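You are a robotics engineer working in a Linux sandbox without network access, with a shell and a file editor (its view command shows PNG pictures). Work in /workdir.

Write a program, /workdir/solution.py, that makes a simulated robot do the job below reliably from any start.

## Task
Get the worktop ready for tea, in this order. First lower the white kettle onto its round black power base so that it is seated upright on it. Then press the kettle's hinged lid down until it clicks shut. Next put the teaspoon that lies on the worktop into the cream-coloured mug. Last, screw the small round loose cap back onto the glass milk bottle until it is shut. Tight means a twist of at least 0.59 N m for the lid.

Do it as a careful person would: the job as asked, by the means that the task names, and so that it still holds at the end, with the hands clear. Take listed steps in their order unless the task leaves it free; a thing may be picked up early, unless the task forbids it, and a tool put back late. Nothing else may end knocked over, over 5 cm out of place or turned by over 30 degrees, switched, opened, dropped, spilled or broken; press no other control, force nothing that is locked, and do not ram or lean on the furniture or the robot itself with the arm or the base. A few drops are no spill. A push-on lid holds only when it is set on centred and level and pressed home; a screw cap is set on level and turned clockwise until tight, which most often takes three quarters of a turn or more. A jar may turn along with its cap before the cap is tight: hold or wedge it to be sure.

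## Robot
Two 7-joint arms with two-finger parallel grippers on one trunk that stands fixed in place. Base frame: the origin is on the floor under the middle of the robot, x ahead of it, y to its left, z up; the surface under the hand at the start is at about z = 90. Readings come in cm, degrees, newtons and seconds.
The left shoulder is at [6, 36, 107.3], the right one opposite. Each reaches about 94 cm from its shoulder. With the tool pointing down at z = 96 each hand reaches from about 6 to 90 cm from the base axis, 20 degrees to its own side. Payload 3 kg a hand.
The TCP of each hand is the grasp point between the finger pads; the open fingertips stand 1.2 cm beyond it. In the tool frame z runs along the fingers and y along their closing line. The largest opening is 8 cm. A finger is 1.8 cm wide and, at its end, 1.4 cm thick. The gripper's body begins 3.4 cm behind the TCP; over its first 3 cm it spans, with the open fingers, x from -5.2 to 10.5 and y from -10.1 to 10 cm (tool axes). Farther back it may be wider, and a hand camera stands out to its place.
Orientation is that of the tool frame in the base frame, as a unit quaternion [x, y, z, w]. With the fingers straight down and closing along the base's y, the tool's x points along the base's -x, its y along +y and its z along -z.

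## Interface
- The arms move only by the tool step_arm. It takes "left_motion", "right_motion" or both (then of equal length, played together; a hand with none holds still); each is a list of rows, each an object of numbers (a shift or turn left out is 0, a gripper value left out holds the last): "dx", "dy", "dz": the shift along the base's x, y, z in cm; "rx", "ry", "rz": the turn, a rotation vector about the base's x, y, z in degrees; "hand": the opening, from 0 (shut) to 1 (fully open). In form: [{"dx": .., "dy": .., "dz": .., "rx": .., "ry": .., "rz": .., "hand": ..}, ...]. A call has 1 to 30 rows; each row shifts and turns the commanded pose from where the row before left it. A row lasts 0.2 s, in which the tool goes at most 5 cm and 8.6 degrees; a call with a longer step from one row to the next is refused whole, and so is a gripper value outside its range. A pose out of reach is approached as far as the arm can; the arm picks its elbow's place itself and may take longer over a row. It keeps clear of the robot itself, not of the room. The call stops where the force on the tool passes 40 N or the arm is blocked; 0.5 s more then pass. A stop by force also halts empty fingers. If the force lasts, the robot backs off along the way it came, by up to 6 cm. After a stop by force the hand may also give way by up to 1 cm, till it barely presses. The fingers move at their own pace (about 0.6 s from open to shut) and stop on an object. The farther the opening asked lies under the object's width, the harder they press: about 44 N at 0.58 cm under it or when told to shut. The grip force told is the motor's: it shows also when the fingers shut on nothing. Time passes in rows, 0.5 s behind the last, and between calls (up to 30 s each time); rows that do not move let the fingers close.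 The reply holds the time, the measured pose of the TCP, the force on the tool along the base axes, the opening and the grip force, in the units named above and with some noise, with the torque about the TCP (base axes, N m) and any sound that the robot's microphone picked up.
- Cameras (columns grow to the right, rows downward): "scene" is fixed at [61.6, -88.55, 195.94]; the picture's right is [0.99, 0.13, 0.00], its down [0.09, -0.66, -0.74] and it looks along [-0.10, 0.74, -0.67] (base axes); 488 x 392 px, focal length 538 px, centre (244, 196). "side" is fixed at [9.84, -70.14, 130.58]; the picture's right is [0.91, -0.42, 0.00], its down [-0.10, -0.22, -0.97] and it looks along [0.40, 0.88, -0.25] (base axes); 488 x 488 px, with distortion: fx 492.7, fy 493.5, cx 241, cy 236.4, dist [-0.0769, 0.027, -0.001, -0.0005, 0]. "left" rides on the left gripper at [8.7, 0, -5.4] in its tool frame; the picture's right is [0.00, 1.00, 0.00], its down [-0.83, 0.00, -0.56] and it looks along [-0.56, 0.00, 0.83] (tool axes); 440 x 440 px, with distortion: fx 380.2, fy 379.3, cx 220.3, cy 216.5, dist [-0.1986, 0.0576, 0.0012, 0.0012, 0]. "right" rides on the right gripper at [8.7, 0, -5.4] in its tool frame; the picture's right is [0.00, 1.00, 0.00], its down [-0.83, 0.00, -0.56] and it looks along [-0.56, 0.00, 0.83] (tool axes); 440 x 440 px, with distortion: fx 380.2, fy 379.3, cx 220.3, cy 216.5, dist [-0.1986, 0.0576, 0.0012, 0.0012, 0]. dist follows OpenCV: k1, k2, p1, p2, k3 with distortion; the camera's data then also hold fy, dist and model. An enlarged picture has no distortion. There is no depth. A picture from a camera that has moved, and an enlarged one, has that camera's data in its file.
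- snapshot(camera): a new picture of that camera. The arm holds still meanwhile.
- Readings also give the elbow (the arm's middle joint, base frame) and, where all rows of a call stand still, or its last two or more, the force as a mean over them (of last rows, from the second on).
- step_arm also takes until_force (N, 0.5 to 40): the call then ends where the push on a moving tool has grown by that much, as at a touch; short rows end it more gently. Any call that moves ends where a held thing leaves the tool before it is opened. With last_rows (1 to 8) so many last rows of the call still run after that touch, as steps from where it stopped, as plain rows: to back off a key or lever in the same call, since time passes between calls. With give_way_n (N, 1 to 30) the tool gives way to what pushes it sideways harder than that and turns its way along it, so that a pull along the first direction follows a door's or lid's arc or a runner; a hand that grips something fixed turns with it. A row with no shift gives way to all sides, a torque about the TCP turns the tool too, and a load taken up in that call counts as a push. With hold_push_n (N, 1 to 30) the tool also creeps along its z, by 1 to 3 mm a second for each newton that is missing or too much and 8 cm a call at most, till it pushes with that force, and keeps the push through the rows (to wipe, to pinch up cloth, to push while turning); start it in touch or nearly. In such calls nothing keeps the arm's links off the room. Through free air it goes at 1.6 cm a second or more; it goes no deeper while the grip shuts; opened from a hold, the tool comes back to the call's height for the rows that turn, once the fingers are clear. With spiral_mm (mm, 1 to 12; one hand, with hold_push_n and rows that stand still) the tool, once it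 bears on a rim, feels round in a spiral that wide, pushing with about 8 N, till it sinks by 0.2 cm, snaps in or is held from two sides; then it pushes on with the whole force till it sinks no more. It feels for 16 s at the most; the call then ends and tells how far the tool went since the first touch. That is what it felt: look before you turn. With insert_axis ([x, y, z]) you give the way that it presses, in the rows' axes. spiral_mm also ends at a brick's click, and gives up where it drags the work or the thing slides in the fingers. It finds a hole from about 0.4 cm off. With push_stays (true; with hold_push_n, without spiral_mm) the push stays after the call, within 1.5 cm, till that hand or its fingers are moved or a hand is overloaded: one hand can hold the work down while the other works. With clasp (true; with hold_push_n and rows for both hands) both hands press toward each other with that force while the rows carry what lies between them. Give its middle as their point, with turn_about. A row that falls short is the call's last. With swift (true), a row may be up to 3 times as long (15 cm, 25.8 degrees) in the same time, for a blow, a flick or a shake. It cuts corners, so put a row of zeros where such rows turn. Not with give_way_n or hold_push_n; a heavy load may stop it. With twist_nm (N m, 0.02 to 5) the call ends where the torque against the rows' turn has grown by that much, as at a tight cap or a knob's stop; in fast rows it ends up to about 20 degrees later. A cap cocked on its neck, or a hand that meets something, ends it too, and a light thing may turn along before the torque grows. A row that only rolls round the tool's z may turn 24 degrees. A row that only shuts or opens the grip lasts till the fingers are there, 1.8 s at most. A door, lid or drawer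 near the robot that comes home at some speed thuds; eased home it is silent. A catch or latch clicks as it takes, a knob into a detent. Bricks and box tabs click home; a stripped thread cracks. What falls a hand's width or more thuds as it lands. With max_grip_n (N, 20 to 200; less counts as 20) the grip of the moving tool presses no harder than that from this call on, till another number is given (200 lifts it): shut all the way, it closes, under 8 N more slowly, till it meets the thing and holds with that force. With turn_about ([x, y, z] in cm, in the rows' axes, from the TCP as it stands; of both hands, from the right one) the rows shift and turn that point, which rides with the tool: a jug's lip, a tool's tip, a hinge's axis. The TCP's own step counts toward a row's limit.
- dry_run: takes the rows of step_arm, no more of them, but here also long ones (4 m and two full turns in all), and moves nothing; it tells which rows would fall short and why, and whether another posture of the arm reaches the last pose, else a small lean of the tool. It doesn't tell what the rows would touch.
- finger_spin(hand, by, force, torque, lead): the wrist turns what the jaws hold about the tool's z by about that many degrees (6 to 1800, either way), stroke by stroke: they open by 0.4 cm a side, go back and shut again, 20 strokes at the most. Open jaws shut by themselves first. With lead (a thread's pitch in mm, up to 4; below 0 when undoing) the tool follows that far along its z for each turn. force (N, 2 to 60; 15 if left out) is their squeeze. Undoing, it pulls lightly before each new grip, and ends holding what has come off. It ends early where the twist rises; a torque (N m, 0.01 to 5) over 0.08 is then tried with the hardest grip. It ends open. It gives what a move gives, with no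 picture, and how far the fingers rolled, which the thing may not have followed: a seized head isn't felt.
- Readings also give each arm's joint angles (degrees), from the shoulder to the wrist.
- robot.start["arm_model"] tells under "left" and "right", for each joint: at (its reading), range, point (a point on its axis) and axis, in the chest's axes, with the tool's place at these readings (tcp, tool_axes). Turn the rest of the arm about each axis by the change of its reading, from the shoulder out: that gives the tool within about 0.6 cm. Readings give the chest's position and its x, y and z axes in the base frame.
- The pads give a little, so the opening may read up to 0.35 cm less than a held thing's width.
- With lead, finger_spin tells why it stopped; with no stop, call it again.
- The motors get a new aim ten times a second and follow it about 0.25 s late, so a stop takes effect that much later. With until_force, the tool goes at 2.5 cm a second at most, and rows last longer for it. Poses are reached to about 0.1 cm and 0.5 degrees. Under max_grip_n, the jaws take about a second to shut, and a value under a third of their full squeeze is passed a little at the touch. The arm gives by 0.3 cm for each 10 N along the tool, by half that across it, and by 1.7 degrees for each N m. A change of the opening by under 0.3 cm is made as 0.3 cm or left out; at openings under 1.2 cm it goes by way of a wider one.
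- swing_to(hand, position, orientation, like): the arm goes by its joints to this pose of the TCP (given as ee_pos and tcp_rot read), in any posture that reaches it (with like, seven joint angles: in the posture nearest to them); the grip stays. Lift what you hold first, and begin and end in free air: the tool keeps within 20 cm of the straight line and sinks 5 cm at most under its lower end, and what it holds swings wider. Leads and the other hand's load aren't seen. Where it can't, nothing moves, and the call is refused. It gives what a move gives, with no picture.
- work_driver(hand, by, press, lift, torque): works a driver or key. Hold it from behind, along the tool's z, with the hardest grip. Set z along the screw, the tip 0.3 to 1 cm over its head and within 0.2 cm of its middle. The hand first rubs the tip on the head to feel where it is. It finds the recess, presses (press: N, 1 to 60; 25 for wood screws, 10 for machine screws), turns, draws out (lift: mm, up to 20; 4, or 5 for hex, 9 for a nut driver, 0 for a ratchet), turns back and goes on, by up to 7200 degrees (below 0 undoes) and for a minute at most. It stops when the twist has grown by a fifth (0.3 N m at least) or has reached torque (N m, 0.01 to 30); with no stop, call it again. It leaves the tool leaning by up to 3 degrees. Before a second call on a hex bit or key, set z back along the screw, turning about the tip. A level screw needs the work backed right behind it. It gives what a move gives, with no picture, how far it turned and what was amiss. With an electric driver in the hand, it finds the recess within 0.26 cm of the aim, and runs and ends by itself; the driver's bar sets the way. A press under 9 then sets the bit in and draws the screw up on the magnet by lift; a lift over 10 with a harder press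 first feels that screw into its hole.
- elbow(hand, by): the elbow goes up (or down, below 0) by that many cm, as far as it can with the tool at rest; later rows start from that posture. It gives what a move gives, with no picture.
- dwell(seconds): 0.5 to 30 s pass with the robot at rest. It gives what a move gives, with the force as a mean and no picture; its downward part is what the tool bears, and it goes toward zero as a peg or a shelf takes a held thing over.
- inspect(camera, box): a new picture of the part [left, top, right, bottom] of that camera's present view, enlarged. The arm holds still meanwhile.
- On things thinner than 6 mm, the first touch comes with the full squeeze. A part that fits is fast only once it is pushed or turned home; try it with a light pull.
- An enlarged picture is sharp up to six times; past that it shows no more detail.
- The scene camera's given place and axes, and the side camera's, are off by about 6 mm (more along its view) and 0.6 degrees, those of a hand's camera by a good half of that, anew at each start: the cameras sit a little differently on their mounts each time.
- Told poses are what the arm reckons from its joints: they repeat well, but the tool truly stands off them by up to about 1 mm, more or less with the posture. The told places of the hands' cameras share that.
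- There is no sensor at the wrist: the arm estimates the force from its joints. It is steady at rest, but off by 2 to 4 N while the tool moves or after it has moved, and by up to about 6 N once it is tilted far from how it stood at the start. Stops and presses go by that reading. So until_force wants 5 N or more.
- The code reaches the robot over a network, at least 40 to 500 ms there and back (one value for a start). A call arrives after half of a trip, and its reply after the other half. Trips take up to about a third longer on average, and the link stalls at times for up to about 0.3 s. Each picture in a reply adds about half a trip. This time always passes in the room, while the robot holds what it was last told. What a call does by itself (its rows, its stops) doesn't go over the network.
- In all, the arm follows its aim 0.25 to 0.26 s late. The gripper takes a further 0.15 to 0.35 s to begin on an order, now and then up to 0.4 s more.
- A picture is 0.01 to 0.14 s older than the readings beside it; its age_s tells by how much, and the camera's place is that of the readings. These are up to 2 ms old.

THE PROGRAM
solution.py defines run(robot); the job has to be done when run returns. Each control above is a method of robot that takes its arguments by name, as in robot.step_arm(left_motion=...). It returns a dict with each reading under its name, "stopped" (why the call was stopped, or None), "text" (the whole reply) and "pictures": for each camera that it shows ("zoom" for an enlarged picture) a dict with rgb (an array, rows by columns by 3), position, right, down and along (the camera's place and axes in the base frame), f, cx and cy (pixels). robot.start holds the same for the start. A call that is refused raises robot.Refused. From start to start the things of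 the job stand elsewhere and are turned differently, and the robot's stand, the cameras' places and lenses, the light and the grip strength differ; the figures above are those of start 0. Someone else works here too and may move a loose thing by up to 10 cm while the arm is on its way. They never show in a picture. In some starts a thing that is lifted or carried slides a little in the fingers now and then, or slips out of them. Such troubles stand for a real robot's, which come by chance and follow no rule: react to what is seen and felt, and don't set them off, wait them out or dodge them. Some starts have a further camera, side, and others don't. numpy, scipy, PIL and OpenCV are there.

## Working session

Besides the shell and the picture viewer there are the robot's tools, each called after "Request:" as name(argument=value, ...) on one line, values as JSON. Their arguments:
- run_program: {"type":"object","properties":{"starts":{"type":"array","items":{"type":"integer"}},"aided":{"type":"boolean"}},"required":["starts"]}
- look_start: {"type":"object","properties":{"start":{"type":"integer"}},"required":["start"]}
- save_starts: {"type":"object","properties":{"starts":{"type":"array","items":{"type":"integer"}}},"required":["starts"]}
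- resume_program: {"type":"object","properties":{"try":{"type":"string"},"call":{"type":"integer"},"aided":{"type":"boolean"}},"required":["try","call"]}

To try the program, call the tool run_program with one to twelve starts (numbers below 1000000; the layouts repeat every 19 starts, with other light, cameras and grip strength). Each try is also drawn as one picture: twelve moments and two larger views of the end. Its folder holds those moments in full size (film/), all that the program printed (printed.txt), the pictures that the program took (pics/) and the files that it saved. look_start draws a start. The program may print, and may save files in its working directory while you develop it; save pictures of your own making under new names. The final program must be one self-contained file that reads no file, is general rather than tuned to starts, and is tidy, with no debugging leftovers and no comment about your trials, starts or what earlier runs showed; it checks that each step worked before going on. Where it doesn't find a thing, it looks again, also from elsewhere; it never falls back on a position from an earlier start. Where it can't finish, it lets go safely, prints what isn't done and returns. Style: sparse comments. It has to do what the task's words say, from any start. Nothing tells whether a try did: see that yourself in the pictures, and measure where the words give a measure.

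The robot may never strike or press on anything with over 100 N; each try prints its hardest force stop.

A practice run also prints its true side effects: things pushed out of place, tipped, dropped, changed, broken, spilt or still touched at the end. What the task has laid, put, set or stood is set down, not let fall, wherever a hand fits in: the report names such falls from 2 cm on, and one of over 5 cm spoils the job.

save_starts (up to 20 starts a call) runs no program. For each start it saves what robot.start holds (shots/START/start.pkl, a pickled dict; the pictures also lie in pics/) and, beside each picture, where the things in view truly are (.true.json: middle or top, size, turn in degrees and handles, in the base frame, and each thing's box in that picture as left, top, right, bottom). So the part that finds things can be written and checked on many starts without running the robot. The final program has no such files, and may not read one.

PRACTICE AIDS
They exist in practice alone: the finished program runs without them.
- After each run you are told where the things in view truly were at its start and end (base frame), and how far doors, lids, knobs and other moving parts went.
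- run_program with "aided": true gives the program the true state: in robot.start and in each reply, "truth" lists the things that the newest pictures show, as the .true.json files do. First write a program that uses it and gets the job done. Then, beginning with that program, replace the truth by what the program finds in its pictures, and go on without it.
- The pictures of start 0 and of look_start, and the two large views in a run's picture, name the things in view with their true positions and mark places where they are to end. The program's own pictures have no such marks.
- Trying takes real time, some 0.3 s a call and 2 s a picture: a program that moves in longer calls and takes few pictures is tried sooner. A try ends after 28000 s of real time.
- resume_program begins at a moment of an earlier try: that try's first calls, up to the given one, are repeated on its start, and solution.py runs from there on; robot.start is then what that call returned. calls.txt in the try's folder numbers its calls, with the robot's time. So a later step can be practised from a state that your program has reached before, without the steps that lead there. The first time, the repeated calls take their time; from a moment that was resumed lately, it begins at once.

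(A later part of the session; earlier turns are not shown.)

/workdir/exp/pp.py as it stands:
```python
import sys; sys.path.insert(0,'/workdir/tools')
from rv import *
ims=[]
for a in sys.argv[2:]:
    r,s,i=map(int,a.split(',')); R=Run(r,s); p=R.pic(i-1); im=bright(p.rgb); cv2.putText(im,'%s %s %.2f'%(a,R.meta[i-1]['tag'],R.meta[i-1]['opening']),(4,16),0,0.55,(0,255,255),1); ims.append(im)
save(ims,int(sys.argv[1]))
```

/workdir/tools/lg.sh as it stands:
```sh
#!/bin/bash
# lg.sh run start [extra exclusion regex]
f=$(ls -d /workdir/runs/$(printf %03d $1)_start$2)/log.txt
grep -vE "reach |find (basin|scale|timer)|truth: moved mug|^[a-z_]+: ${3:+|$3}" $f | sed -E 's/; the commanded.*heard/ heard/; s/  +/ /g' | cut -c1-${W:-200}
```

Request:
run_program(starts=[57,58,59,60,61,62,63,64,65,66], aided=true)

```text
start 57: the program ran to its end; ended at 662 s after 332 calls; force stops 0; side effects: none; picture: runs/040_start57/film.png
truly, at the start (base frame, cm): kettle middle [48.3, 34.6, 99.8], turned 114.0 degrees; kettle base top [85.2, 36.8, 91.7], turned 149.0 degrees; kettle lid middle [47.4, 36.5, 115.6], turned to 81.8 degrees (shut 0.0, open 82.0); teaspoon middle [44.7, -17.2, 90.7], turned -94.0 degrees; mug middle [41.9, 8.4, 94.7], turned -83.0 degrees; glass milk bottle middle [71.6, 1.5, 99.4], turned 88.0 degrees; dial middle [69.0, 48.0, 94.8], turned to 0.0 degrees (shut 0.0, open 355.0)
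truly, at the end (base frame, cm): kettle middle [85.5, 34.1, 101.4], turned -85.0 degrees; kettle base top [85.2, 36.8, 91.7], turned 149.0 degrees; kettle lid middle [85.2, 36.9, 111.5], turned to -0.0 degrees (shut 0.0, open 82.0); teaspoon middle [40.2, 12.0, 97.2], turned -46.0 degrees; mug middle [41.9, 8.5, 94.7], turned -83.0 degrees; glass milk bottle middle [71.9, 1.2, 99.4], turned 86.0 degrees
truly, parts that move: kettle lid turns from 0 (shut) to 82 (open) degrees: 81.8 at the start, -0 to 82 on the way, -0 at the end; dial turns from 0 (shut) to 355 (open) degrees: 0 at the start, 0 to 0 on the way, 0 at the end; kettle switch turns from 0 (shut) to 14 (open) degrees: 0 at the start, 0 to 0 on the way, 0 at the end; kitchen scale tare button slides from 0 (shut) to 2 (open) mm: -0 at the start, -0 to -0 on the way, -0 at the end; top drawer slides from 0 (shut) to 475 (open) mm: 0 at the start, 0 to 0 on the way, 0 at the end; second drawer slides from 0 (shut) to 475 (open) mm: 0 at the start, 0 to 0 on the way, 0 at the end; third drawer slides from 0 (shut) to 475 (open) mm: 0 at the start, 0 to 0 on the way, 0 at the end
All done.

start 58: the program ran to its end; ended at 734 s after 347 calls; force stops 0; side effects: none; picture: runs/040_start58/film.png
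truly, at the start (base frame, cm): kettle middle [52.7, 31.8, 99.8], turned 100.0 degrees; kettle base top [97.9, 49.1, 91.7], turned -25.0 degrees; kettle lid middle [52.3, 33.9, 115.6], turned to 81.8 degrees (shut 0.0, open 82.0); teaspoon middle [47.6, -24.5, 90.7], turned 154.0 degrees; mug middle [62.2, 1.0, 94.7], turned -101.0 degrees; glass milk bottle middle [75.0, -2.8, 99.4], turned -171.0 degrees; kettle switch middle [61.8, 35.9, 92.2], turned to 0.0 degrees (shut 0.0, open 14.0); dial middle [69.0, 53.0, 94.8], turned to 0.0 degrees (shut 0.0, open 355.0)
truly, at the end (base frame, cm): kettle middle [98.1, 46.0, 101.4], turned -88.0 degrees; kettle base top [97.9, 49.1, 91.7], turned -25.0 degrees; kettle lid middle [98.1, 48.8, 111.5], turned to -0.0 degrees (shut 0.0, open 82.0); teaspoon middle [64.0, 4.0, 96.9], turned -146.0 degrees; mug middle [62.2, 1.0, 94.7], turned -101.0 degrees; glass milk bottle middle [74.2, -1.5, 99.4], turned -172.0 degrees
truly, parts that move: kettle lid turns from 0 (shut) to 82 (open) degrees: 81.8 at the start, -0 to 82 on the way, -0 at the end; kettle switch turns from 0 (shut) to 14 (open) degrees: 0 at the start, 0 to 0 on the way, 0 at the end; dial turns from 0 (shut) to 355 (open) degrees: 0 at the start, 0 to 0 on the way, 0 at the end; kitchen scale tare button slides from 0 (shut) to 2 (open) mm: -0 at the start, -0 to -0 on the way, -0 at the end; left crockery cupboard door turns from 0 (shut) to 108 (open) degrees: 0 at the start, 0 to 0 on the way, 0 at the end; top drawer slides from 0 (shut) to 475 (open) mm: 0 at the start, 0 to 0 on the way, 0 at the end; second drawer slides from 0 (shut) to 475 (open) mm: 0 at the start, 0 to 0 on the way, 0 at the end; third drawer slides from 0 (shut) to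 475 (open) mm: 0 at the start, 0 to 0 on the way, 0 at the end
All done.

start 59: the program ran to its end; ended at 573 s after 343 calls; force stops 0; side effects: none; picture: runs/040_start59/film.png
truly, at the start (base frame, cm): kettle middle [42.5, 32.9, 99.8], turned 3.0 degrees; kettle base top [92.0, 57.0, 91.7], turned -136.0 degrees; kettle lid middle [44.7, 33.1, 115.6], turned to 81.8 degrees (shut 0.0, open 82.0); teaspoon middle [42.9, 2.0, 90.7], turned -35.0 degrees; mug middle [37.7, 16.4, 94.7], turned -118.0 degrees; glass milk bottle middle [65.6, 6.2, 99.4], turned 92.0 degrees; dial middle [64.0, 58.0, 94.8], turned to 0.0 degrees (shut 0.0, open 355.0)
truly, at the end (base frame, cm): kettle middle [92.6, 53.9, 101.4], turned -74.0 degrees; kettle base top [92.0, 57.0, 91.7], turned -136.0 degrees; kettle lid middle [91.9, 56.6, 111.5], turned to -0.0 degrees (shut 0.0, open 82.0); teaspoon middle [37.4, 19.1, 96.8], turned -39.0 degrees; mug middle [37.7, 16.4, 94.7], turned -118.0 degrees; glass milk bottle middle [65.4, 6.2, 99.4], turned 91.0 degrees; lid middle [65.4, 6.2, 108.6], turned 63.0 degrees
truly, parts that move: kettle lid turns from 0 (shut) to 82 (open) degrees: 81.8 at the start, -0 to 82 on the way, -0 at the end; dial turns from 0 (shut) to 355 (open) degrees: 0 at the start, 0 to 0 on the way, 0 at the end; kitchen scale tare button slides from 0 (shut) to 2 (open) mm: -0 at the start, -0 to -0 on the way, -0 at the end; kettle switch turns from 0 (shut) to 14 (open) degrees: 0 at the start, 0 to 0 on the way, 0 at the end; top drawer slides from 0 (shut) to 475 (open) mm: 0 at the start, 0 to 0 on the way, 0 at the end; second drawer slides from 0 (shut) to 475 (open) mm: 0 at the start, 0 to 0 on the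 way, 0 at the end; third drawer slides from 0 (shut) to 475 (open) mm: 0 at the start, 0 to 0 on the way, 0 at the end; left crockery cupboard door turns from 0 (shut) to 108 (open) degrees: 0 at the start, 0 to 0 on the way, 0 at the end
return_bottle: there is no free way for the left arm
return_bottle: there is no free way for the left arm
All done.

start 60: the program ran to its end; ended at 630 s after 327 calls; force stops 0; side effects: none; picture: runs/040_start60/film.png
truly, at the start (base frame, cm): kettle middle [51.8, 33.4, 99.8], turned 82.0 degrees; kettle base top [90.4, 42.6, 91.7], turned 175.0 degrees; kettle lid middle [52.0, 35.6, 115.6], turned to 81.8 degrees (shut 0.0, open 82.0); teaspoon middle [42.0, 3.8, 90.7], turned -53.0 degrees; mug middle [56.0, 10.2, 94.7], turned -90.0 degrees; glass milk bottle middle [73.2, -1.2, 99.4], turned -54.0 degrees
truly, at the end (base frame, cm): kettle middle [90.3, 39.6, 101.4], turned -93.0 degrees; kettle base top [90.4, 42.6, 91.7], turned 175.0 degrees; kettle lid middle [90.5, 42.3, 111.5], turned to -0.0 degrees (shut 0.0, open 82.0); teaspoon middle [55.0, 13.7, 96.9], turned -64.0 degrees; mug middle [56.0, 10.2, 94.7], turned -89.0 degrees; glass milk bottle middle [73.3, -1.0, 99.4], turned -54.0 degrees
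truly, parts that move: kettle lid turns from 0 (shut) to 82 (open) degrees: 81.8 at the start, -0 to 82 on the way, -0 at the end; kettle switch turns from 0 (shut) to 14 (open) degrees: 0 at the start, 0 to 0 on the way, 0 at the end; dial turns from 0 (shut) to 355 (open) degrees: 0 at the start, 0 to 0 on the way, 0 at the end; kitchen scale tare button slides from 0 (shut) to 2 (open) mm: -0 at the start, -0 to -0 on the way, -0 at the end; top drawer slides from 0 (shut) to 475 (open) mm: 0 at the start, 0 to 0 on the way, 0 at the end; second drawer slides from 0 (shut) to 475 (open) mm: 0 at the start, 0 to 0 on the way, 0 at the end
All done.

start 61: the program ran to its end; ended at 577 s after 317 calls; force stops 0; side effects: none; picture: runs/040_start61/film.png
truly, at the start (base frame, cm): kettle middle [43.1, 32.4, 99.8], turned 38.0 degrees; kettle base top [89.4, 36.2, 91.7], turned -23.0 degrees; kettle lid middle [44.7, 33.8, 115.6], turned to 81.8 degrees (shut 0.0, open 82.0); teaspoon middle [39.8, -8.1, 90.7], turned -150.0 degrees; mug middle [48.3, 7.7, 94.7], turned 50.0 degrees; glass milk bottle middle [61.2, -4.5, 99.4], turned -58.0 degrees
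truly, at the end (base frame, cm): kettle middle [89.2, 32.8, 101.4], turned -102.0 degrees; kettle base top [89.4, 36.2, 91.7], turned -23.0 degrees; kettle lid middle [89.8, 35.5, 111.5], turned to -0.0 degrees (shut 0.0, open 82.0); teaspoon middle [47.4, 8.1, 96.9], turned -110.0 degrees; mug middle [48.3, 7.7, 94.7], turned 50.0 degrees; glass milk bottle middle [60.5, -3.9, 99.4], turned -57.0 degrees
truly, parts that move: kettle lid turns from 0 (shut) to 82 (open) degrees: 81.8 at the start, -0 to 82 on the way, -0 at the end; kettle switch turns from 0 (shut) to 14 (open) degrees: 0 at the start, 0 to 0 on the way, 0 at the end; dial turns from 0 (shut) to 355 (open) degrees: 0 at the start, 0 to 0 on the way, 0 at the end; kitchen scale tare button slides from 0 (shut) to 2 (open) mm: -0 at the start, -0 to -0 on the way, -0 at the end; top drawer slides from 0 (shut) to 475 (open) mm: 0 at the start, 0 to 0 on the way, 0 at the end; second drawer slides from 0 (shut) to 475 (open) mm: 0 at the start, 0 to 0 on the way, 0 at the end; left crockery cupboard door turns from 0 (shut) to 108 (open) degrees: 0 at the start, 0 to 0 on the way, 0 at the end; third drawer slides from 0 (shut) to 475 (open) mm: 0 at the start, 0 to 0 on the way, 0 at the end
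All done.

start 62: the program ran to its end; ended at 111 s after 70 calls; force stops 3, the hardest at 46 N; side effects: none; picture: runs/040_start62/film.png
truly, at the start (base frame, cm): kettle middle [13.4, 77.2, 99.8], turned 130.0 degrees; kettle base top [57.0, 98.2, 91.7], turned 28.0 degrees; kettle lid middle [11.9, 78.9, 115.6], turned to 81.8 degrees (shut 0.0, open 82.0); teaspoon middle [56.7, 21.1, 90.7], turned 107.0 degrees; mug middle [41.2, 43.1, 94.7], turned 157.0 degrees; glass milk bottle middle [60.6, 58.9, 99.4], turned 63.0 degrees
truly, at the end (base frame, cm): kettle middle [13.4, 77.2, 99.8], turned 130.0 degrees; kettle base top [57.0, 98.2, 91.7], turned 28.0 degrees; kettle lid middle [11.9, 78.9, 115.6], turned to 81.8 degrees (shut 0.0, open 82.0); teaspoon middle [56.7, 21.1, 90.7], turned 107.0 degrees; mug middle [41.2, 43.1, 94.7], turned 157.0 degrees; glass milk bottle middle [60.6, 58.9, 99.4], turned 63.0 degrees
truly, parts that move: kettle lid turns from 0 (shut) to 82 (open) degrees: 81.8 at the start, 81.8 to 81.8 on the way, 81.8 at the end; kitchen scale tare button slides from 0 (shut) to 2 (open) mm: -0 at the start, -0 to -0 on the way, -0 at the end; left crockery cupboard door turns from 0 (shut) to 108 (open) degrees: 0 at the start, 0 to 0 on the way, 0 at the end; dial turns from 0 (shut) to 355 (open) degrees: 0 at the start, 0 to 0 on the way, 0 at the end; kettle switch turns from 0 (shut) to 14 (open) degrees: 0 at the start, 0 to 0 on the way, 0 at the end
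seat_kettle: there is no way to carry the kettle
seat_kettle: the left arm left its way: stopped (left hand): the arm was blocked; the commanded pose
seat_kettle: the left arm left its way: stopped (left hand): the arm was blocked; the commanded pose
seat_kettle: the left arm left its way: stopped (left hand): the arm was blocked (hand on something 
seat_kettle: the left arm left its way: stopped (left hand): the arm was blocked; the commanded pose
seat_kettle: the left arm left its way: stopped (left hand): the arm was blocked (hand on something 
seat_kettle: the left arm left its way: stopped (left hand): the arm was blocked (hand on something 
seat_kettle: the left arm left its way: stopped (left hand): the arm was blocked; the commanded pose
stand_clear: the left arm left its way: stopped (left hand): the arm was blocked; the commanded pose
stand_clear: the left arm left its way: stopped (left hand): the arm was blocked; the commanded pose
stand_clear: the left arm left its way: stopped (left hand): the arm was blocked; the commanded pose
stand_clear: the left arm left its way: stopped (left hand): the arm was blocked; the commanded pose
stand_clear: the left arm left its way: stopped (left hand): the arm was blocked; the commanded pose
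stand_clear: the left arm left its way: stopped (left hand): the arm was blocked; the commanded pose
Not done: seat the kettle on its base; shut the kettle's lid; put the teaspoon into the mug; screw t

start 63: the program ran to its end; ended at 782 s after 389 calls; force stops 0; side effects: none; picture: runs/040_start63/film.png
truly, at the start (base frame, cm): kettle middle [48.7, 37.1, 99.8], turned -27.0 degrees; kettle base top [94.9, 40.0, 91.7], turned -73.0 degrees; kettle lid middle [50.6, 36.1, 115.6], turned to 81.8 degrees (shut 0.0, open 82.0); teaspoon middle [43.7, -10.0, 90.7], turned -157.0 degrees; mug middle [55.7, 9.0, 94.7], turned -5.0 degrees; glass milk bottle middle [68.3, -1.9, 99.4], turned -151.0 degrees
truly, at the end (base frame, cm): kettle middle [94.2, 37.3, 101.4], turned -107.0 degrees; kettle lid middle [95.0, 40.0, 111.5], turned to -0.0 degrees (shut 0.0, open 82.0); teaspoon middle [55.3, 10.7, 97.0], turned -133.0 degrees; mug middle [55.7, 9.0, 94.7], turned -5.0 degrees; glass milk bottle middle [67.4, -2.1, 99.4], turned -150.0 degrees
truly, parts that move: kettle lid turns from 0 (shut) to 82 (open) degrees: 81.8 at the start, -0 to 82 on the way, -0 at the end; dial turns from 0 (shut) to 355 (open) degrees: 0 at the start, 0 to 0 on the way, 0 at the end; kettle switch turns from 0 (shut) to 14 (open) degrees: 0 at the start, 0 to 0 on the way, 0 at the end; crockery cupboard light button slides from 0 (shut) to 2 (open) mm: -0 at the start, -0 to -0 on the way, -0 at the end; kitchen scale tare button slides from 0 (shut) to 2 (open) mm: -0 at the start, -0 to -0 on the way, -0 at the end; top drawer slides from 0 (shut) to 475 (open) mm: 0 at the start, 0 to 0 on the way, 0 at the end; second drawer slides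 from 0 (shut) to 475 (open) mm: 0 at the start, 0 to 0 on the way, 0 at the end; left crockery cupboard door turns from 0 (shut) to 108 (open) degrees: 0 at the start, 0 to 0 on the way, 0 at the end
put_spoon: the right hand does not hold the spoon
All done.

start 64: the program ran to its end; ended at 624 s after 365 calls; force stops 0; side effects: none; picture: runs/040_start64/film.png
truly, at the start (base frame, cm): kettle middle [50.7, 22.4, 99.8], turned -176.0 degrees; kettle base top [98.9, 45.3, 91.7], turned -55.0 degrees; kettle lid middle [48.5, 22.1, 115.6], turned to 81.8 degrees (shut 0.0, open 82.0); teaspoon middle [61.8, -24.2, 90.7], turned -166.0 degrees; mug middle [49.9, -2.9, 94.7], turned -38.0 degrees; glass milk bottle middle [74.6, -8.1, 99.4], turned 72.0 degrees; lid middle [60.0, -17.0, 90.6], turned -90.0 degrees
truly, at the end (base frame, cm): kettle middle [95.9, 44.8, 101.4], turned -172.0 degrees; kettle base top [98.9, 45.3, 91.7], turned -55.0 degrees; kettle lid middle [98.7, 45.2, 111.5], turned to -0.0 degrees (shut 0.0, open 82.0); teaspoon middle [47.6, -0.2, 96.9], turned -70.0 degrees; mug middle [49.9, -2.9, 94.7], turned -38.0 degrees; glass milk bottle middle [74.7, -7.8, 99.4], turned 70.0 degrees
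truly, parts that move: kettle lid turns from 0 (shut) to 82 (open) degrees: 81.8 at the start, -0 to 81.9 on the way, -0 at the end; kettle switch turns from 0 (shut) to 14 (open) degrees: 0 at the start, 0 to 0 on the way, 0 at the end; dial turns from 0 (shut) to 355 (open) degrees: 0 at the start, 0 to 0 on the way, 0 at the end; kitchen scale tare button slides from 0 (shut) to 2 (open) mm: -0 at the start, -0 to -0 on the way, -0 at the end; left crockery cupboard door turns from 0 (shut) to 108 (open) degrees: 0 at the start, 0 to 0 on the way, 0 at the end; top drawer slides from 0 (shut) to 475 (open) mm: 0 at the start, 0 to 0 on the way, 0 at the end; second drawer slides from 0 (shut) to 475 (open) mm: 0 at the start, 0 to 0 on the way, 0 at the end; third drawer slides from 0 (shut) to 475 (open) mm: 0 at the start, 0 to 0 on the way, 0 at the end
put_spoon: there is no free way for the right arm
All done.

start 65: the program ran to its end; ended at 586 s after 341 calls; force stops 0; side effects: none; picture: runs/040_start65/film.png
truly, at the start (base frame, cm): kettle middle [46.3, 38.0, 99.8], turned 117.0 degrees; kettle base top [96.7, 46.1, 92.0], turned -110.0 degrees; kettle lid middle [45.3, 39.9, 115.6], turned to 81.8 degrees (shut 0.0, open 82.0); teaspoon middle [49.3, -23.0, 90.7], turned -1.0 degrees; mug middle [42.9, 8.8, 94.7], turned 23.0 degrees; glass milk bottle middle [72.5, -3.9, 99.4], turned -94.0 degrees
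truly, at the end (base frame, cm): kettle middle [95.7, 43.3, 101.7], turned -105.0 degrees; kettle base top [96.6, 46.1, 92.0], turned -110.0 degrees; kettle lid middle [96.1, 45.9, 111.8], turned to -0.0 degrees (shut 0.0, open 82.0); teaspoon middle [39.9, 6.4, 97.1], turned 56.0 degrees; mug middle [43.0, 8.7, 94.7], turned 22.0 degrees; glass milk bottle middle [72.4, -3.9, 99.4], turned -92.0 degrees
truly, parts that move: kettle lid turns from 0 (shut) to 82 (open) degrees: 81.8 at the start, -0 to 81.9 on the way, -0 at the end; dial turns from 0 (shut) to 355 (open) degrees: 0 at the start, 0 to 0 on the way, 0 at the end; kettle switch turns from 0 (shut) to 14 (open) degrees: 0 at the start, 0 to 0 on the way, 0 at the end; kitchen scale tare button slides from 0 (shut) to 2 (open) mm: -0 at the start, -0 to -0 on the way, -0 at the end; top drawer slides from 0 (shut) to 475 (open) mm: 0 at the start, 0 to 0 on the way, 0 at the end; dishwasher power button slides from 0 (shut) to 2 (open) mm: -0 at the start, -0 to -0 on the way, -0 at the end; second drawer slides from 0 (shut) to 475 (open) mm: 0 at the start, 0 to 0 on the way, 0 at the end; third drawer slides from 0 (shut) to 475 (open) mm: 0 at the start, 0 to 0 on the way, 0 at the end
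All done.

start 66: the program ran to its end; ended at 917 s after 422 calls; force stops 0; side effects: none; picture: runs/040_start66/film.png
truly, at the start (base frame, cm): kettle middle [45.2, 48.2, 99.8], turned -91.0 degrees; kettle base top [98.3, 44.5, 91.7], turned -139.0 degrees; kettle lid middle [45.2, 46.1, 115.6], turned to 81.8 degrees (shut 0.0, open 82.0); teaspoon middle [43.4, 5.7, 90.7], turned -69.0 degrees; mug middle [55.8, 10.2, 94.7], turned 50.0 degrees; glass milk bottle middle [67.4, -1.3, 99.4], turned -1.0 degrees
truly, at the end (base frame, cm): kettle middle [95.0, 44.6, 101.4], turned 177.0 degrees; kettle base top [98.3, 44.5, 91.7], turned -139.0 degrees; kettle lid middle [97.8, 44.4, 111.5], turned to -0.0 degrees (shut 0.0, open 82.0); teaspoon middle [56.2, 10.3, 97.1], turned -135.0 degrees; mug middle [55.8, 10.2, 94.7], turned 50.0 degrees; glass milk bottle middle [67.3, -1.0, 99.4], turned -2.0 degrees
truly, parts that move: kettle lid turns from 0 (shut) to 82 (open) degrees: 81.8 at the start, -0 to 81.9 on the way, -0 at the end; kettle switch turns from 0 (shut) to 14 (open) degrees: 0 at the start, 0 to 0 on the way, 0 at the end; dial turns from 0 (shut) to 355 (open) degrees: 0 at the start, 0 to 0 on the way, 0 at the end; kitchen scale tare button slides from 0 (shut) to 2 (open) mm: -0 at the start, -0 to -0 on the way, -0 at the end; top drawer slides from 0 (shut) to 475 (open) mm: 0 at the start, 0 to 0 on the way, 0 at the end; second drawer slides from 0 (shut) to 475 (open) mm: 0 at the start, 0 to 0 on the way, 0 at the end; third drawer slides from 0 (shut) to 475 (open) mm: 0 at the start, 0 to 0 on the way, 0 at the end
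seat_kettle: the kettle slid in the fingers
put_spoon: the spoon does not come free
All done.
```

```bash
cd /workdir; W=330 tools/lg.sh 40 62 | head -60
```

```text
[ 3.3 #4 p2] room [ 52.06 117.33 90. ] 44.713521102434584
[ 3.3 #4 p2] ===== seat_kettle
[ 21.7 #21 p7] find kettle 0.46 err [ 0.02 -0.01 0. ] yaw -5.4 tilt 0
[ 21.7 #21 p7] find base 0.56 err [-0.06 -0.05 0. ] yaw 0.0 tilt None
[ 21.7 #21 p7] find mug 0.73 err [-0.21 0.11 0. ] yaw 1.5 tilt 0
[ 21.7 #21 p7] find bottle 0.56 err [-0.15 0.03 0. ] yaw -0.0 tilt 0
[ 21.7 #21 p7] find cap 0.65 err [-0.07 -0.12 0. ] yaw 0.0 tilt 0
[ 21.7 #21 p7] find spoon 0.48 err [-0.04 -0.02 0. ] yaw -0.2 tilt 0
[ 42.0 #28 p9] swing_to stopped: stopped (left hand): the force on the tool passed its limit at 46 N (the readings are from after the stop); th heard: None
[ 43.2 #29 p9] swing_to stopped: stopped (left hand): the force on the tool passed its limit at 40 N (the readings are from after the stop); th heard: None
[ 44.5 #30 p9] swing_to stopped: stopped (left hand): the force on the tool passed its limit at 40 N (the readings are from after the stop); th heard: None
[ 70.9 #48 p14] surveyed; room [ 50.54 118.5 90. ] 45.047746482927565 None
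[ 74.1 #51 p15] find kettle 0.71 err [ 0.02 -0.24 0. ] yaw -0.5 tilt 0
[ 79.0 #54 p16] find base 0.66 err [-0.08 0.15 0. ] yaw -0.0 tilt 0
[ 79.0 #54 p16] cord 69 nearest 1.6 True | kettle [15.39 74.83 90. ] t 0 base [57. 98.2 90. ] yaw 48.0 t 0
[ 79.0 #54 p16] legs
[ 79.0 #54 p16] TROUBLE there is no way to carry the kettle
[ 79.0 #54 p16] ===== seat_kettle
[ 92.1 #55 p16] swing_to stopped: stopped (left hand): the arm was blocked heard: None
[ 92.1 #55 p16] TROUBLE the left arm left its way: stopped (left hand): the arm was blocked; the commanded pose is now the measured one
[ 92.1 #55 p16] ===== seat_kettle
[ 93.2 #56 p16] swing_to stopped: stopped (left hand): the arm was blocked heard: None
[ 93.2 #56 p16] TROUBLE the left arm left its way: stopped (left hand): the arm was blocked; the commanded pose is now the measured one
[ 93.2 #56 p16] ===== seat_kettle
[ 94.3 #57 p16] swing_to stopped: stopped (left hand): the arm was blocked (hand on something outside) heard: None
[ 94.3 #57 p16] TROUBLE the left arm left its way: stopped (left hand): the arm was blocked (hand on something outside); the commanded pose is now the measured one
[ 94.3 #57 p16] ===== seat_kettle
[ 96.0 #58 p16] swing_to stopped: stopped (left hand): the arm was blocked heard: None
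[ 96.0 #58 p16] TROUBLE the left arm left its way: stopped (left hand): the arm was blocked; the commanded pose is now the measured one
[ 96.0 #58 p16] ===== seat_kettle
[ 97.2 #59 p16] swing_to stopped: stopped (left hand): the arm was blocked (hand on something outside) heard: None
[ 97.2 #59 p16] TROUBLE the left arm left its way: stopped (left hand): the arm was blocked (hand on something outside); the commanded pose is now the measured one
[ 97.2 #59 p16] ===== seat_kettle
[ 99.5 #61 p16] swing_to stopped: stopped (left hand): the arm was blocked (hand on something outside) heard: None
[ 99.5 #61 p16] TROUBLE the left arm left its way: stopped (left hand): the arm was blocked (hand on something outside); the commanded pose is now the measured one
[ 99.5 #61 p16] ===== seat_kettle
[100.6 #62 p16] swing_to stopped: stopped (left hand): the arm was blocked heard: None
[100.6 #62 p16] TROUBLE the left arm left its way: stopped (left hand): the arm was blocked; the commanded pose is now the measured one
[100.6 #62 p16] ===== return_bottle
[100.6 #62 p16] ===== stand_clear
[101.7 #63 p16] swing_to stopped: stopped (left hand): the arm was blocked heard: None
[101.7 #63 p16] TROUBLE the left arm left its way: stopped (left hand): the arm was blocked; the commanded pose is now the measured one
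[101.7 #63 p16] ===== stand_clear
[102.8 #64 p16] swing_to stopped: stopped (left hand): the arm was blocked heard: None
[102.8 #64 p16] TROUBLE the left arm left its way: stopped (left hand): the arm was blocked; the commanded pose is now the measured one
[102.8 #64 p16] ===== stand_clear
[103.8 #65 p16] swing_to stopped: stopped (left hand): the arm was blocked heard: None
[103.8 #65 p16] TROUBLE the left arm left its way: stopped (left hand): the arm was blocked; the commanded pose is now the measured one
[103.8 #65 p16] ===== stand_clear
[104.9 #66 p16] swing_to stopped: stopped (left hand): the arm was blocked heard: None
[104.9 #66 p16] TROUBLE the left arm left its way: stopped (left hand): the arm was blocked; the commanded pose is now the measured one
[104.9 #66 p16] ===== stand_clear
[105.9 #67 p16] swing_to stopped: stopped (left hand): the arm was blocked heard: None
[105.9 #67 p16] TROUBLE the left arm left its way: stopped (left hand): the arm was blocked; the commanded pose is now the measured one
[105.9 #67 p16] ===== stand_clear
[107.0 #68 p16] swing_to stopped: stopped (left hand): the arm was blocked heard: None
[107.0 #68 p16] TROUBLE the left arm left its way: stopped (left hand): the arm was blocked; the commanded pose is now the measured one
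[107.0 #68 p16] ===== stand_clear
Not done: seat the kettle on its base; shut the kettle's lid; put the teaspoon into the mug; screw the cap onto the bottle; get the cord out from under the kettle
[110.8 #70 p16] end; cpu 31
```

View /workdir/runs/040_start62/film.png

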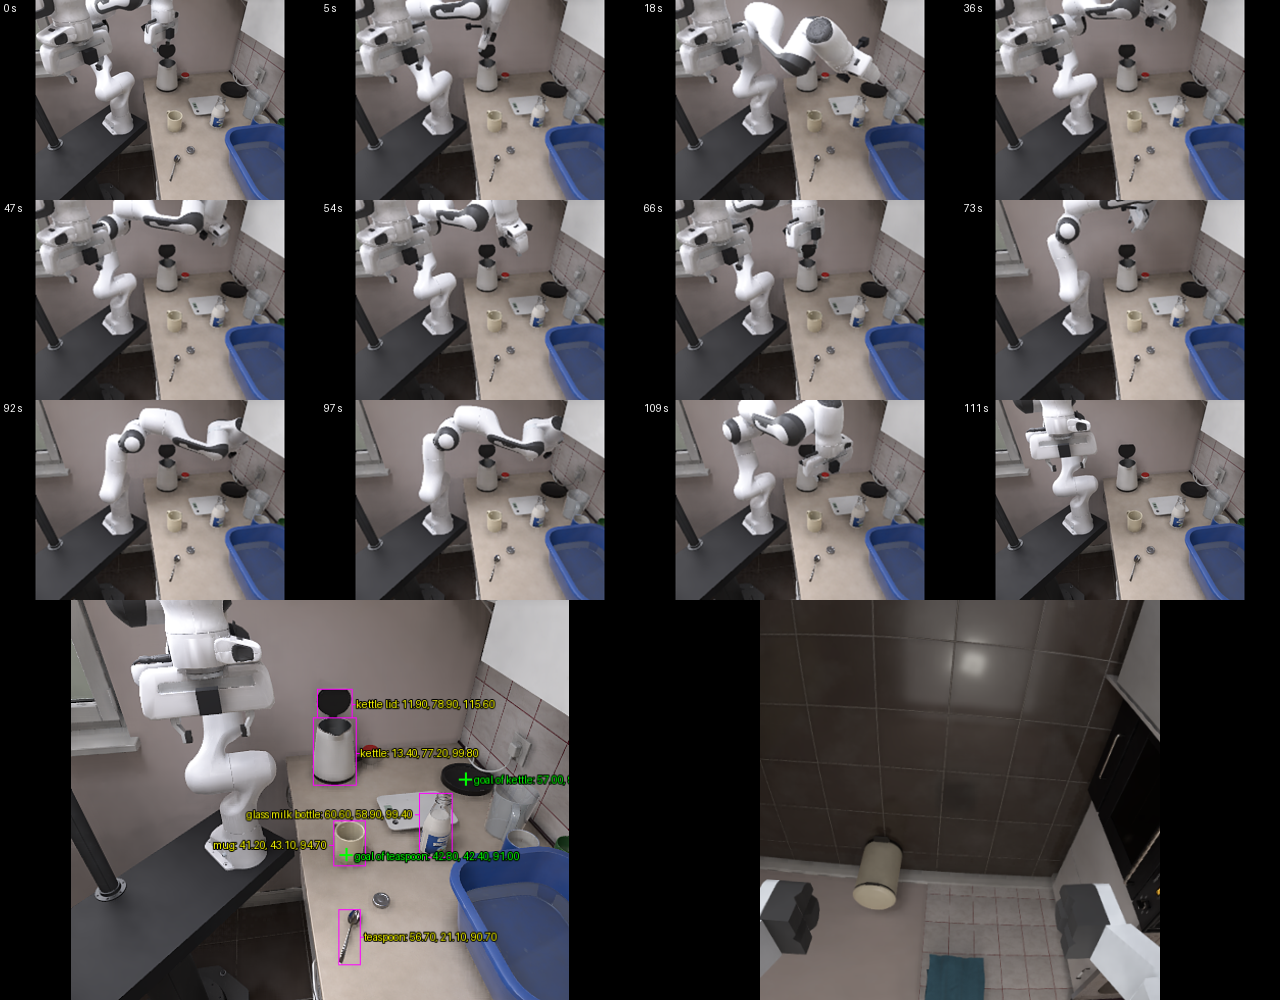

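```bash
cd /workdir && cat tools/lg.sh; sed -n 1,40p runs/040_start62/log.txt | cut -c1-220; sed -n 24,32p runs/040_start62/calls.txt | cut -c1-330;  sed -n 52,58p runs/040_start62/calls.txt | cut -c1-330; python3 exp/pp.py 3 40,62,9 40,62,10 40,62,16
```

```text
#!/bin/bash
# lg.sh run start [extra exclusion regex]
f=$(ls -d /workdir/runs/$(printf %03d $1)_start$2)/log.txt
grep -vE "reach |find (basin|scale|timer)|truth: moved mug|^[a-z_]+: ${3:+|$3}" $f | sed -E 's/; the commanded.*heard/ heard/; s/  +/ /g' | cut -c1-${W:-200}
[  3.3 #4 p2] room [ 52.06 117.33  90.  ] 44.713521102434584
[  3.3 #4 p2] ===== seat_kettle
[  5.4 #5 p2] reach left n 135 score 8.8 [-10. -38. -16. 116. -20. 122.   1.] off 1.1
[  8.6 #8 p3] reach left n 167 score 7.2 [  1. -19. -21. 106. -43.  96. -26.] off 3.5
[ 11.8 #11 p4] reach left n 127 score 8.6 [ 10. -27.  -6. 109. -23. 109. -52.] off 1.2
[ 15.1 #14 p5] reach left n 145 score 7.9 [ 28.  -5. -12.  95. -49.  90. -85.] off 0.9
[ 20.5 #19 p6] reach left n 51 score 7.7 [  48.  -16.  -31.   98.  -22.   66. -129.] off 2.3
[ 21.7 #21 p7] find basin 0.70 at [91.56 40.45 90.   45.05]
[ 21.7 #21 p7] find scale 0.86 at [49.73 71.02 90.   45.05]
[ 21.7 #21 p7] find timer 0.07 at [42.24 42.88 90.   45.05]
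[ 21.7 #21 p7] find kettle 0.46 err [ 0.02 -0.01  0.  ] yaw -5.4 tilt 0
[ 21.7 #21 p7] find base 0.56 err [-0.06 -0.05  0.  ] yaw 0.0 tilt None
[ 21.7 #21 p7] find mug 0.73 err [-0.21  0.11  0.  ] yaw 1.5 tilt 0
[ 21.7 #21 p7] find bottle 0.56 err [-0.15  0.03  0.  ] yaw -0.0 tilt 0
[ 21.7 #21 p7] find cap 0.65 err [-0.07 -0.12  0.  ] yaw 0.0 tilt 0
[ 21.7 #21 p7] find spoon 0.48 err [-0.04 -0.02  0.  ] yaw -0.2 tilt 0
[ 35.8 #22 p7] reach left n 144 score 7.7 [  23.  -28.  -29.   99.  -52.  109. -113.] off 1.0
[ 39.2 #25 p8] reach left n 211 score 7.3 [  19.  -18.  -38.   94.  -55.   69. -109.] off 1.4
[ 42.0 #28 p9]     swing_to stopped: stopped (left hand): the force on the tool passed its limit at 46 N (the readings are from after the stop); th heard: None
[ 43.2 #29 p9]     swing_to stopped: stopped (left hand): the force on the tool passed its limit at 40 N (the readings are from after the stop); th heard: None
[ 44.5 #30 p9]     swing_to stopped: stopped (left hand): the force on the tool passed its limit at 40 N (the readings are from after the stop); th heard: None
[ 44.5 #30 p9] find timer 0.05 at [97.69 13.67 90.   45.05]
[ 47.1 #31 p9] reach left n 133 score 8.3 [  19.  -15.  -40.   98.  -44.   96. -129.] off 0.3
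[ 50.3 #34 p10] reach left n 162 score 8.6 [  17.  -25.  -51.   99.  -43.   79. -107.] off 1.6
[ 53.6 #37 p11] reach left n 130 score 8.5 [  15.  -33.  -21.  113.  -30.   91. -124.] off 0.6
[ 57.2 #40 p12] reach left n 145 score 8.2 [ 14. -10.  -1. 106. -47.  85. -78.] off 0.9
[ 60.7 #43 p13] reach left n 31 score 7.0 [ 14. -24.  -6. 110.  -5.  87. -54.] off 1.4
[ 61.9 #45 p14] find timer 0.04 at [95.26 14.96 90.   45.05]
[ 70.9 #48 p14] surveyed; room [ 50.54 118.5   90.  ] 45.047746482927565 None
[ 72.9 #49 p14] reach left n 375 score 6.1 [-22. -14. -24.  87. -24. 133.  -6.] off 0.3
[ 74.1 #51 p15] find kettle 0.71 err [ 0.02 -0.24  0.  ] yaw -0.5 tilt 0
[ 77.8 #52 p15] reach left n 388 score 6.3 [-25.  28. -15.  87. -48.  60. -66.] off 0.7
[ 79.0 #54 p15]    truth: moved mug [81.3, 64.4, 94.7] -> [41.2, 43.1, 94.7] 157.0 0
[ 79.0 #54 p15]    truth: moved mug [41.2, 43.1, 94.7] -> [81.3, 64.4, 94.7] -75.0 0
[ 79.0 #54 p16] find base 0.66 err [-0.08  0.15  0.  ] yaw -0.0 tilt 0
[ 79.0 #54 p16] cord 69 nearest 1.6 True | kettle [15.39 74.83 90.  ] t 0 base [57.  98.2 90. ] yaw 48.0 t 0
[ 79.0 #54 p16] legs
[ 79.0 #54 p16] TROUBLE there is no way to carry the kettle
seat_kettle: there is no way to carry the kettle
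[ 79.0 #54 p16] ===== seat_kettle
24 37.2 s snapshot
25 39.2 s swing_to
26 40.5 s dwell
27 40.6 s snapshot
28 42.0 s swing_to
29 43.2 s swing_to
30 44.5 s swing_to
31 47.1 s swing_to
32 48.3 s dwell
52 77.8 s swing_to
53 79.0 s dwell
54 79.2 s snapshot
55 92.1 s swing_to
56 93.2 s swing_to
57 94.3 s swing_to
58 96.0 s swing_to
```

View /workdir/viz/a.png

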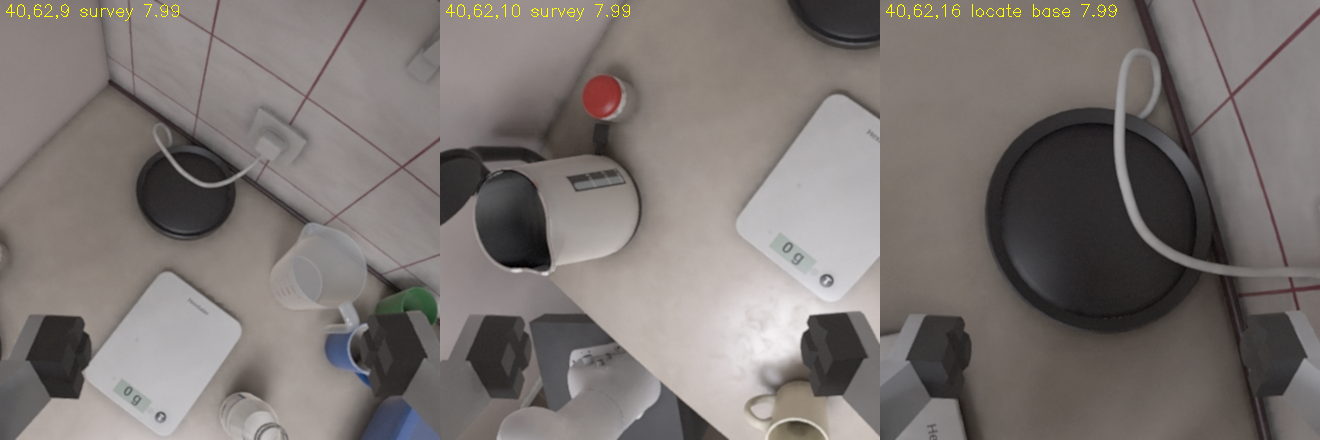

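```bash
cd /workdir && ls shots | tr '\n' ' '; cat tools/fake.py | head -60; ls exp | tr '\n' ' '; cat tools/rv.py | head -50; python3 exp/pp.py 2 40,62,1 40,62,2
```

```text
0 1 10 11 12 13 14 15 16 17 18 19 2 3 4 5 6 7 8 9 import sys; sys.path.insert(0,'/workdir/tools')
from vz import *
class FRig:
    def __init__(s,d):
        s.arms={h:Arm(d['arm_model'][h],np.array(d['chest position']),h=='left') for h in HANDS}
        s.q={h:np.array(d[h+'_joint angles']) for h in HANDS}; s.w={h:8 for h in HANDS}
        s.mounts={h:inv(tool(d,h))@camera_pose(d['pictures'][h]) for h in HANDS}; s.way=0
    def joints(s,h): return s.q[h]
    def opening(s,h): return s.w[h]
    def pose(s,h): return s.arms[h].pose(s.q[h])
    def travel(s,h,r): s.q[h]=r[-1]; s.last=len(r); s.way+=sum(np.abs(b-a).max() for a,b in zip(r,r[1:]))
    def snapshot(s,h): return None
    def glide(s,*a,**k): return None
def world(s):
    d=load(s); k=Tea.__new__(Tea); k.rig=FRig(d); k.kinds=dict(KINDS); k.sights={}; k.waited={}; k.origins={}; k.stowed=set(); k.room=true_room(s); k.at=true_poses(truth(s),k.room)
    for n in k.at: k.at[n]=upright(level(place(k.at[n]),TOP),yaw_of(k.at[n]))
    return k
__pycache__ band.py bases.py conf.py conf2.py cord.py cordviews.py drag.py g1.py imp.py impall.py kih.py kih2.py kih3.py kih4.py l18.py l18b.py legs.py lib.py mugs.npy mugs.pkl mugs.py mugs2.py mugs3.py p1.txt p2.txt pp.py sih.py top.py yaw.py import sys; sys.path.insert(0,'/workdir/tools')
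from vz import *
import os
def run_dir(r,s=None): return glob.glob(f'/workdir/runs/{int(r):03d}_start{"*" if s is None else s}')[0]
class Run:
    def __init__(s,r,st=None):
        s.dir=run_dir(r,st); s.meta=json.load(open(s.dir+'/meta.json')); s.start=int(s.dir.split('start')[1])
        s.files=sorted(f for f in glob.glob(s.dir+'/pics/*.png') if not os.path.basename(f).startswith('000_'))[-len(s.meta):]
        s.room=np.array(s.meta[-1]['room']) if s.meta[-1]['room'] else None
    def pic(s,i):
        m=s.meta[i]; d=raw(s.files[i]); T=np.array(m['tool']); p=Picture(d,T@np.array(m['mount'])); p.rgb=d['rgb']; p.data=d; p.tool=T
        for side in(-1,1): p.blank(apply(T,(FINGER_HULL+[0,m['opening']/2,0])*[1,side,1]))
        return p
    def things(s,i):
        th={}
        for m in s.meta[:i+1]:
            for t in m['truth'] or []:
                if wanted(t,s.room): th[t['name']]=t
        return th
    def truth(s,i): return true_poses(s.things(i))
    def at(s,i): return {n:np.array(v) for n,v in s.meta[i]['at'].items()}
    def tagged(s,t): return [i for i,m in enumerate(s.meta) if m['tag']==t]
def show(p,items,k=1,label=''):
    im=cv2.resize(bright(p.rgb),None,fx=k,fy=k,interpolation=cv2.INTER_CUBIC)
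    for kind,pose in items:
        pts,_=traced(p,kind.outline,pose,[(pose,kind.solid)]); overlay(None,p.pixels(apply(pose,pts)),k,im=im)
    cv2.putText(im,label,(4,16),0,0.55,(0,255,255),1); return im
def wanted(t,room):
    if t['name']=='lid': return t['size'][0]<6
    if t['name']=='mug': return norm(apply(inv(room),np.array(t['centre']))[:2]-[-16.4,-68.6])>4
    return True
```

View /workdir/viz/a.png

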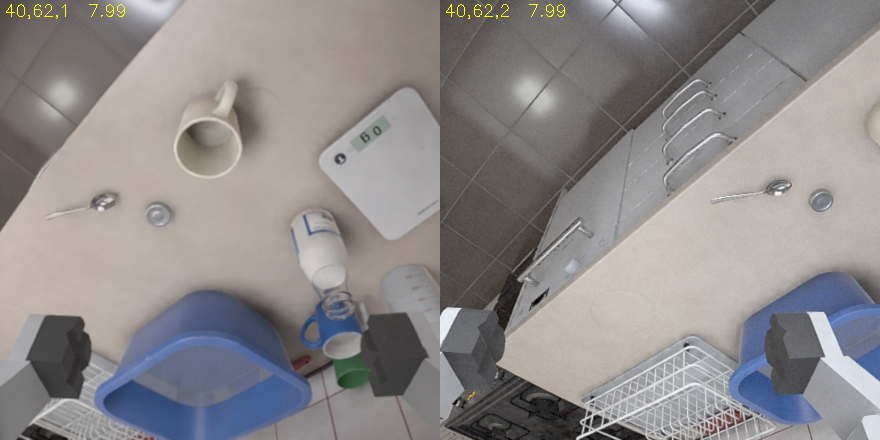

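```bash
cd /workdir && ls old; grep -n -B3 -A3 "find_room(" old/*/g_kitchen.py | grep -v "^--" | cut -c1-170 | head -40; cat tools/vz.py | head -70; ls shots/5 shots/5/pics
```

```text
c_rig.py
sol_018.py
src1
src_025
src_034
src_035
src_036
src_039_drag
old/src_025/g_kitchen.py-24-        self.rig, self.kinds = rig, dict(KINDS)
old/src_025/g_kitchen.py-25-        self.at, self.sights, self.waited, self.stowed = {}, {}, {}, set()
old/src_025/g_kitchen.py-26-        pictures = [rig.snapshot(hand) for hand in HANDS]
old/src_025/g_kitchen.py:27:        self.room = settle(pictures, ROOM_EDGES, find_room(pictures), [], 2.4, 60)
old/src_025/g_kitchen.py-28-
old/src_025/g_kitchen.py-29-    def note(self, name, pose, pictures=()):
old/src_025/g_kitchen.py-30-        """Notes where a thing is, and the close pictures that show it there."""
old/src_034/g_kitchen.py-24-        self.rig, self.kinds = rig, dict(KINDS)
old/src_034/g_kitchen.py-25-        self.at, self.sights, self.waited, self.stowed = {}, {}, {}, set()
old/src_034/g_kitchen.py-26-        pictures = [rig.snapshot(hand) for hand in HANDS]
old/src_034/g_kitchen.py:27:        self.room = settle(pictures, ROOM_EDGES, find_room(pictures), [], 2.4, 60)
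old/src_034/g_kitchen.py-28-
old/src_034/g_kitchen.py-29-    def note(self, name, pose, pictures=()):
old/src_034/g_kitchen.py-30-        """Notes where a thing is, and the close pictures that show it there."""
old/src_035/g_kitchen.py-24-        self.rig, self.kinds = rig, dict(KINDS)
old/src_035/g_kitchen.py-25-        self.at, self.sights, self.waited, self.stowed = {}, {}, {}, set()
old/src_035/g_kitchen.py-26-        pictures = [rig.snapshot(hand) for hand in HANDS]
old/src_035/g_kitchen.py:27:        self.room = settle(pictures, ROOM_EDGES, find_room(pictures), [], 2.4, 60)
old/src_035/g_kitchen.py-28-
old/src_035/g_kitchen.py-29-    def note(self, name, pose, pictures=()):
old/src_035/g_kitchen.py-30-        """Notes where a thing is, and the close pictures that show it there."""
old/src_036/g_kitchen.py-24-        self.rig, self.kinds = rig, dict(KINDS)
old/src_036/g_kitchen.py-25-        self.at, self.sights, self.waited, self.stowed = {}, {}, {}, set()
old/src_036/g_kitchen.py-26-        pictures = [rig.snapshot(hand) for hand in HANDS]
old/src_036/g_kitchen.py:27:        self.room = settle(pictures, ROOM_EDGES, find_room(pictures), [], 2.4, 60)
old/src_036/g_kitchen.py-28-
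old/src_036/g_kitchen.py-29-    def note(self, name, pose, pictures=()):
old/src_036/g_kitchen.py-30-        """Notes where a thing is, and the close pictures that show it there."""
old/src_039_drag/g_kitchen.py-24-        self.rig, self.kinds = rig, dict(KINDS)
old/src_039_drag/g_kitchen.py-25-        self.at, self.sights, self.waited, self.stowed = {}, {}, {}, set()
old/src_039_drag/g_kitchen.py-26-        pictures = [rig.snapshot(hand) for hand in HANDS]
old/src_039_drag/g_kitchen.py:27:        self.room = settle(pictures, ROOM_EDGES, find_room(pictures), [], 2.4, 60)
old/src_039_drag/g_kitchen.py-28-
old/src_039_drag/g_kitchen.py-29-    def note(self, name, pose, pictures=()):
old/src_039_drag/g_kitchen.py-30-        """Notes where a thing is, and the close pictures that show it there."""
import sys; sys.path.insert(0,'/workdir/tools')
from core import *
from grid import grid
import pickle,json,glob,time
np.set_printoptions(precision=2,suppress=True,linewidth=200)
def load(s): return pickle.load(open(f'/workdir/shots/{s}/start.pkl','rb'))
def truth(s):
    th={}
    for f in glob.glob(f'/workdir/shots/{s}/pics/*.true.json'):
        for t in json.load(open(f))['things']: th[t['name']]=t
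    return th
def raw(path):
    p=json.load(open(path[:-4]+'.json')); p['rgb']=cv2.imread(path)[:,:,::-1].copy(); return p
def bright(rgb,g=.65): return (255*(rgb[:,:,::-1]/255.)**g).astype(np.uint8).copy()
def overlay(rgb,pix,k=2,col=(0,255,0),im=None):
    if im is None: im=cv2.resize(bright(rgb),None,fx=k,fy=k,interpolation=cv2.INTER_CUBIC)
    for u in pix.reshape(-1,2): cv2.circle(im,tuple(((u+.5)*k*16-8).astype(int).tolist()),8,col,-1,cv2.LINE_AA,4)
    return im
def save(ims,cols,size=None,name='a'): cv2.imwrite(f'/workdir/viz/{name}.png',grid(ims,cols,size))
TIMER={0:(69,48),1:(69,53),2:(64,58),3:(69,53),4:(64,48),6:(69,48),7:(74,48),8:(69,53),9:(69,53),10:(69,48),11:(74,48),12:(74,53),13:(74,48),14:(69,53),16:(64,48),17:(64,48),18:(69,53)}
def true_room(s):
    s%=19
    return (upright([44,124.2,90],45) if s in(5,15) else upright([TIMER[s][0]+40.5,TIMER[s][1]+7.5,90],0))@frame([0,1.4,0])
def tool(d,h): return frame(d[h+'_ee_pos'],Rotation.from_quat(d[h+'_tcp_rot']).as_matrix())
def startpics(d):
    out=[]
    for h in HANDS:
        data=d['pictures'][h]; T=tool(d,h); m=true_mount(data,inv(T)@camera_pose(data),8); p=Picture(data,T@m); p.rgb=data['rgb']
        for s in(-1,1): p.blank(apply(T,(FINGER_HULL+[0,4,0])*[1,s,1]))
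        out.append(p)
    for c in('scene','side'):
        if c in d['pictures']: data=d['pictures'][c]; p=Picture(data,camera_pose(data)); p.rgb=data['rgb']; out.append(p)
    return out
def plane(p,F,axes,ur,vr,ppc,step=2,at=(0,0,0)):
    U,V=np.meshgrid(np.arange(ur[0],ur[1],1/ppc),np.arange(vr[1],vr[0],-1/ppc))
    P=np.zeros(U.shape+(3,))+at; P[...,axes[0]]=U; P[...,axes[1]]=V
    m=p.pixels(apply(F,P)).astype(np.float32); im=bright(cv2.remap(p.rgb,m,None,cv2.INTER_CUBIC)); o=im.copy()
    for a in np.arange(np.ceil(ur[0]/step)*step,ur[1]+.01,step):
        x=int(round((a-ur[0])*ppc)); cv2.line(o,(x,0),(x,o.shape[0]),(0,255,255),1); cv2.putText(im,'%g'%a,(x+1,10),0,0.35,(255,255,0),1)
    for a in np.arange(np.ceil(vr[0]/step)*step,vr[1]+.01,step):
        y=int(round((vr[1]-a)*ppc)); cv2.line(o,(0,y),(o.shape[1],y),(0,255,255),1); cv2.putText(im,'%g'%a,(0,y-1),0,0.35,(255,255,0),1)
    return cv2.addWeighted(im,0.82,o,0.18,0)

NAMES={'kettle':'kettle','base':'kettle base','mug':'mug','spoon':'teaspoon','bottle':'glass milk bottle','cap':'lid','timer':'kitchen timer'}
def true_poses(th,room=None):
    out={}
    for n,k in NAMES.items():
        if k not in th: continue
        t=th[k]; c=np.array(t.get('centre',t.get('top')),float); y=t.get('yaw',0)
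        c[2]=t['foot_top_z'][0] if 'foot_top_z' in t else c[2]-1.7
        out[n]=upright(c-{'kettle':3.1,'mug':1.9}.get(n,0)*heading(y),y)
    if room is not None:
        out.setdefault('cap',room@frame([-54.5,-73.9,0])); out.setdefault('timer',room@frame([-40.5,-8.9,0])); out['basin']=room@frame([-28,-93.2,0]); out['scale']=room@frame([-34.3,-41.9,0])
    return out
shots/5:
pics
start.pkl

shots/5/pics:
000_left.json
000_left.png
000_left.true.json
000_right.json
000_right.png
000_right.true.json
000_scene.json
000_scene.png
000_scene.true.json
000_side.json
000_side.png
000_side.true.json
```

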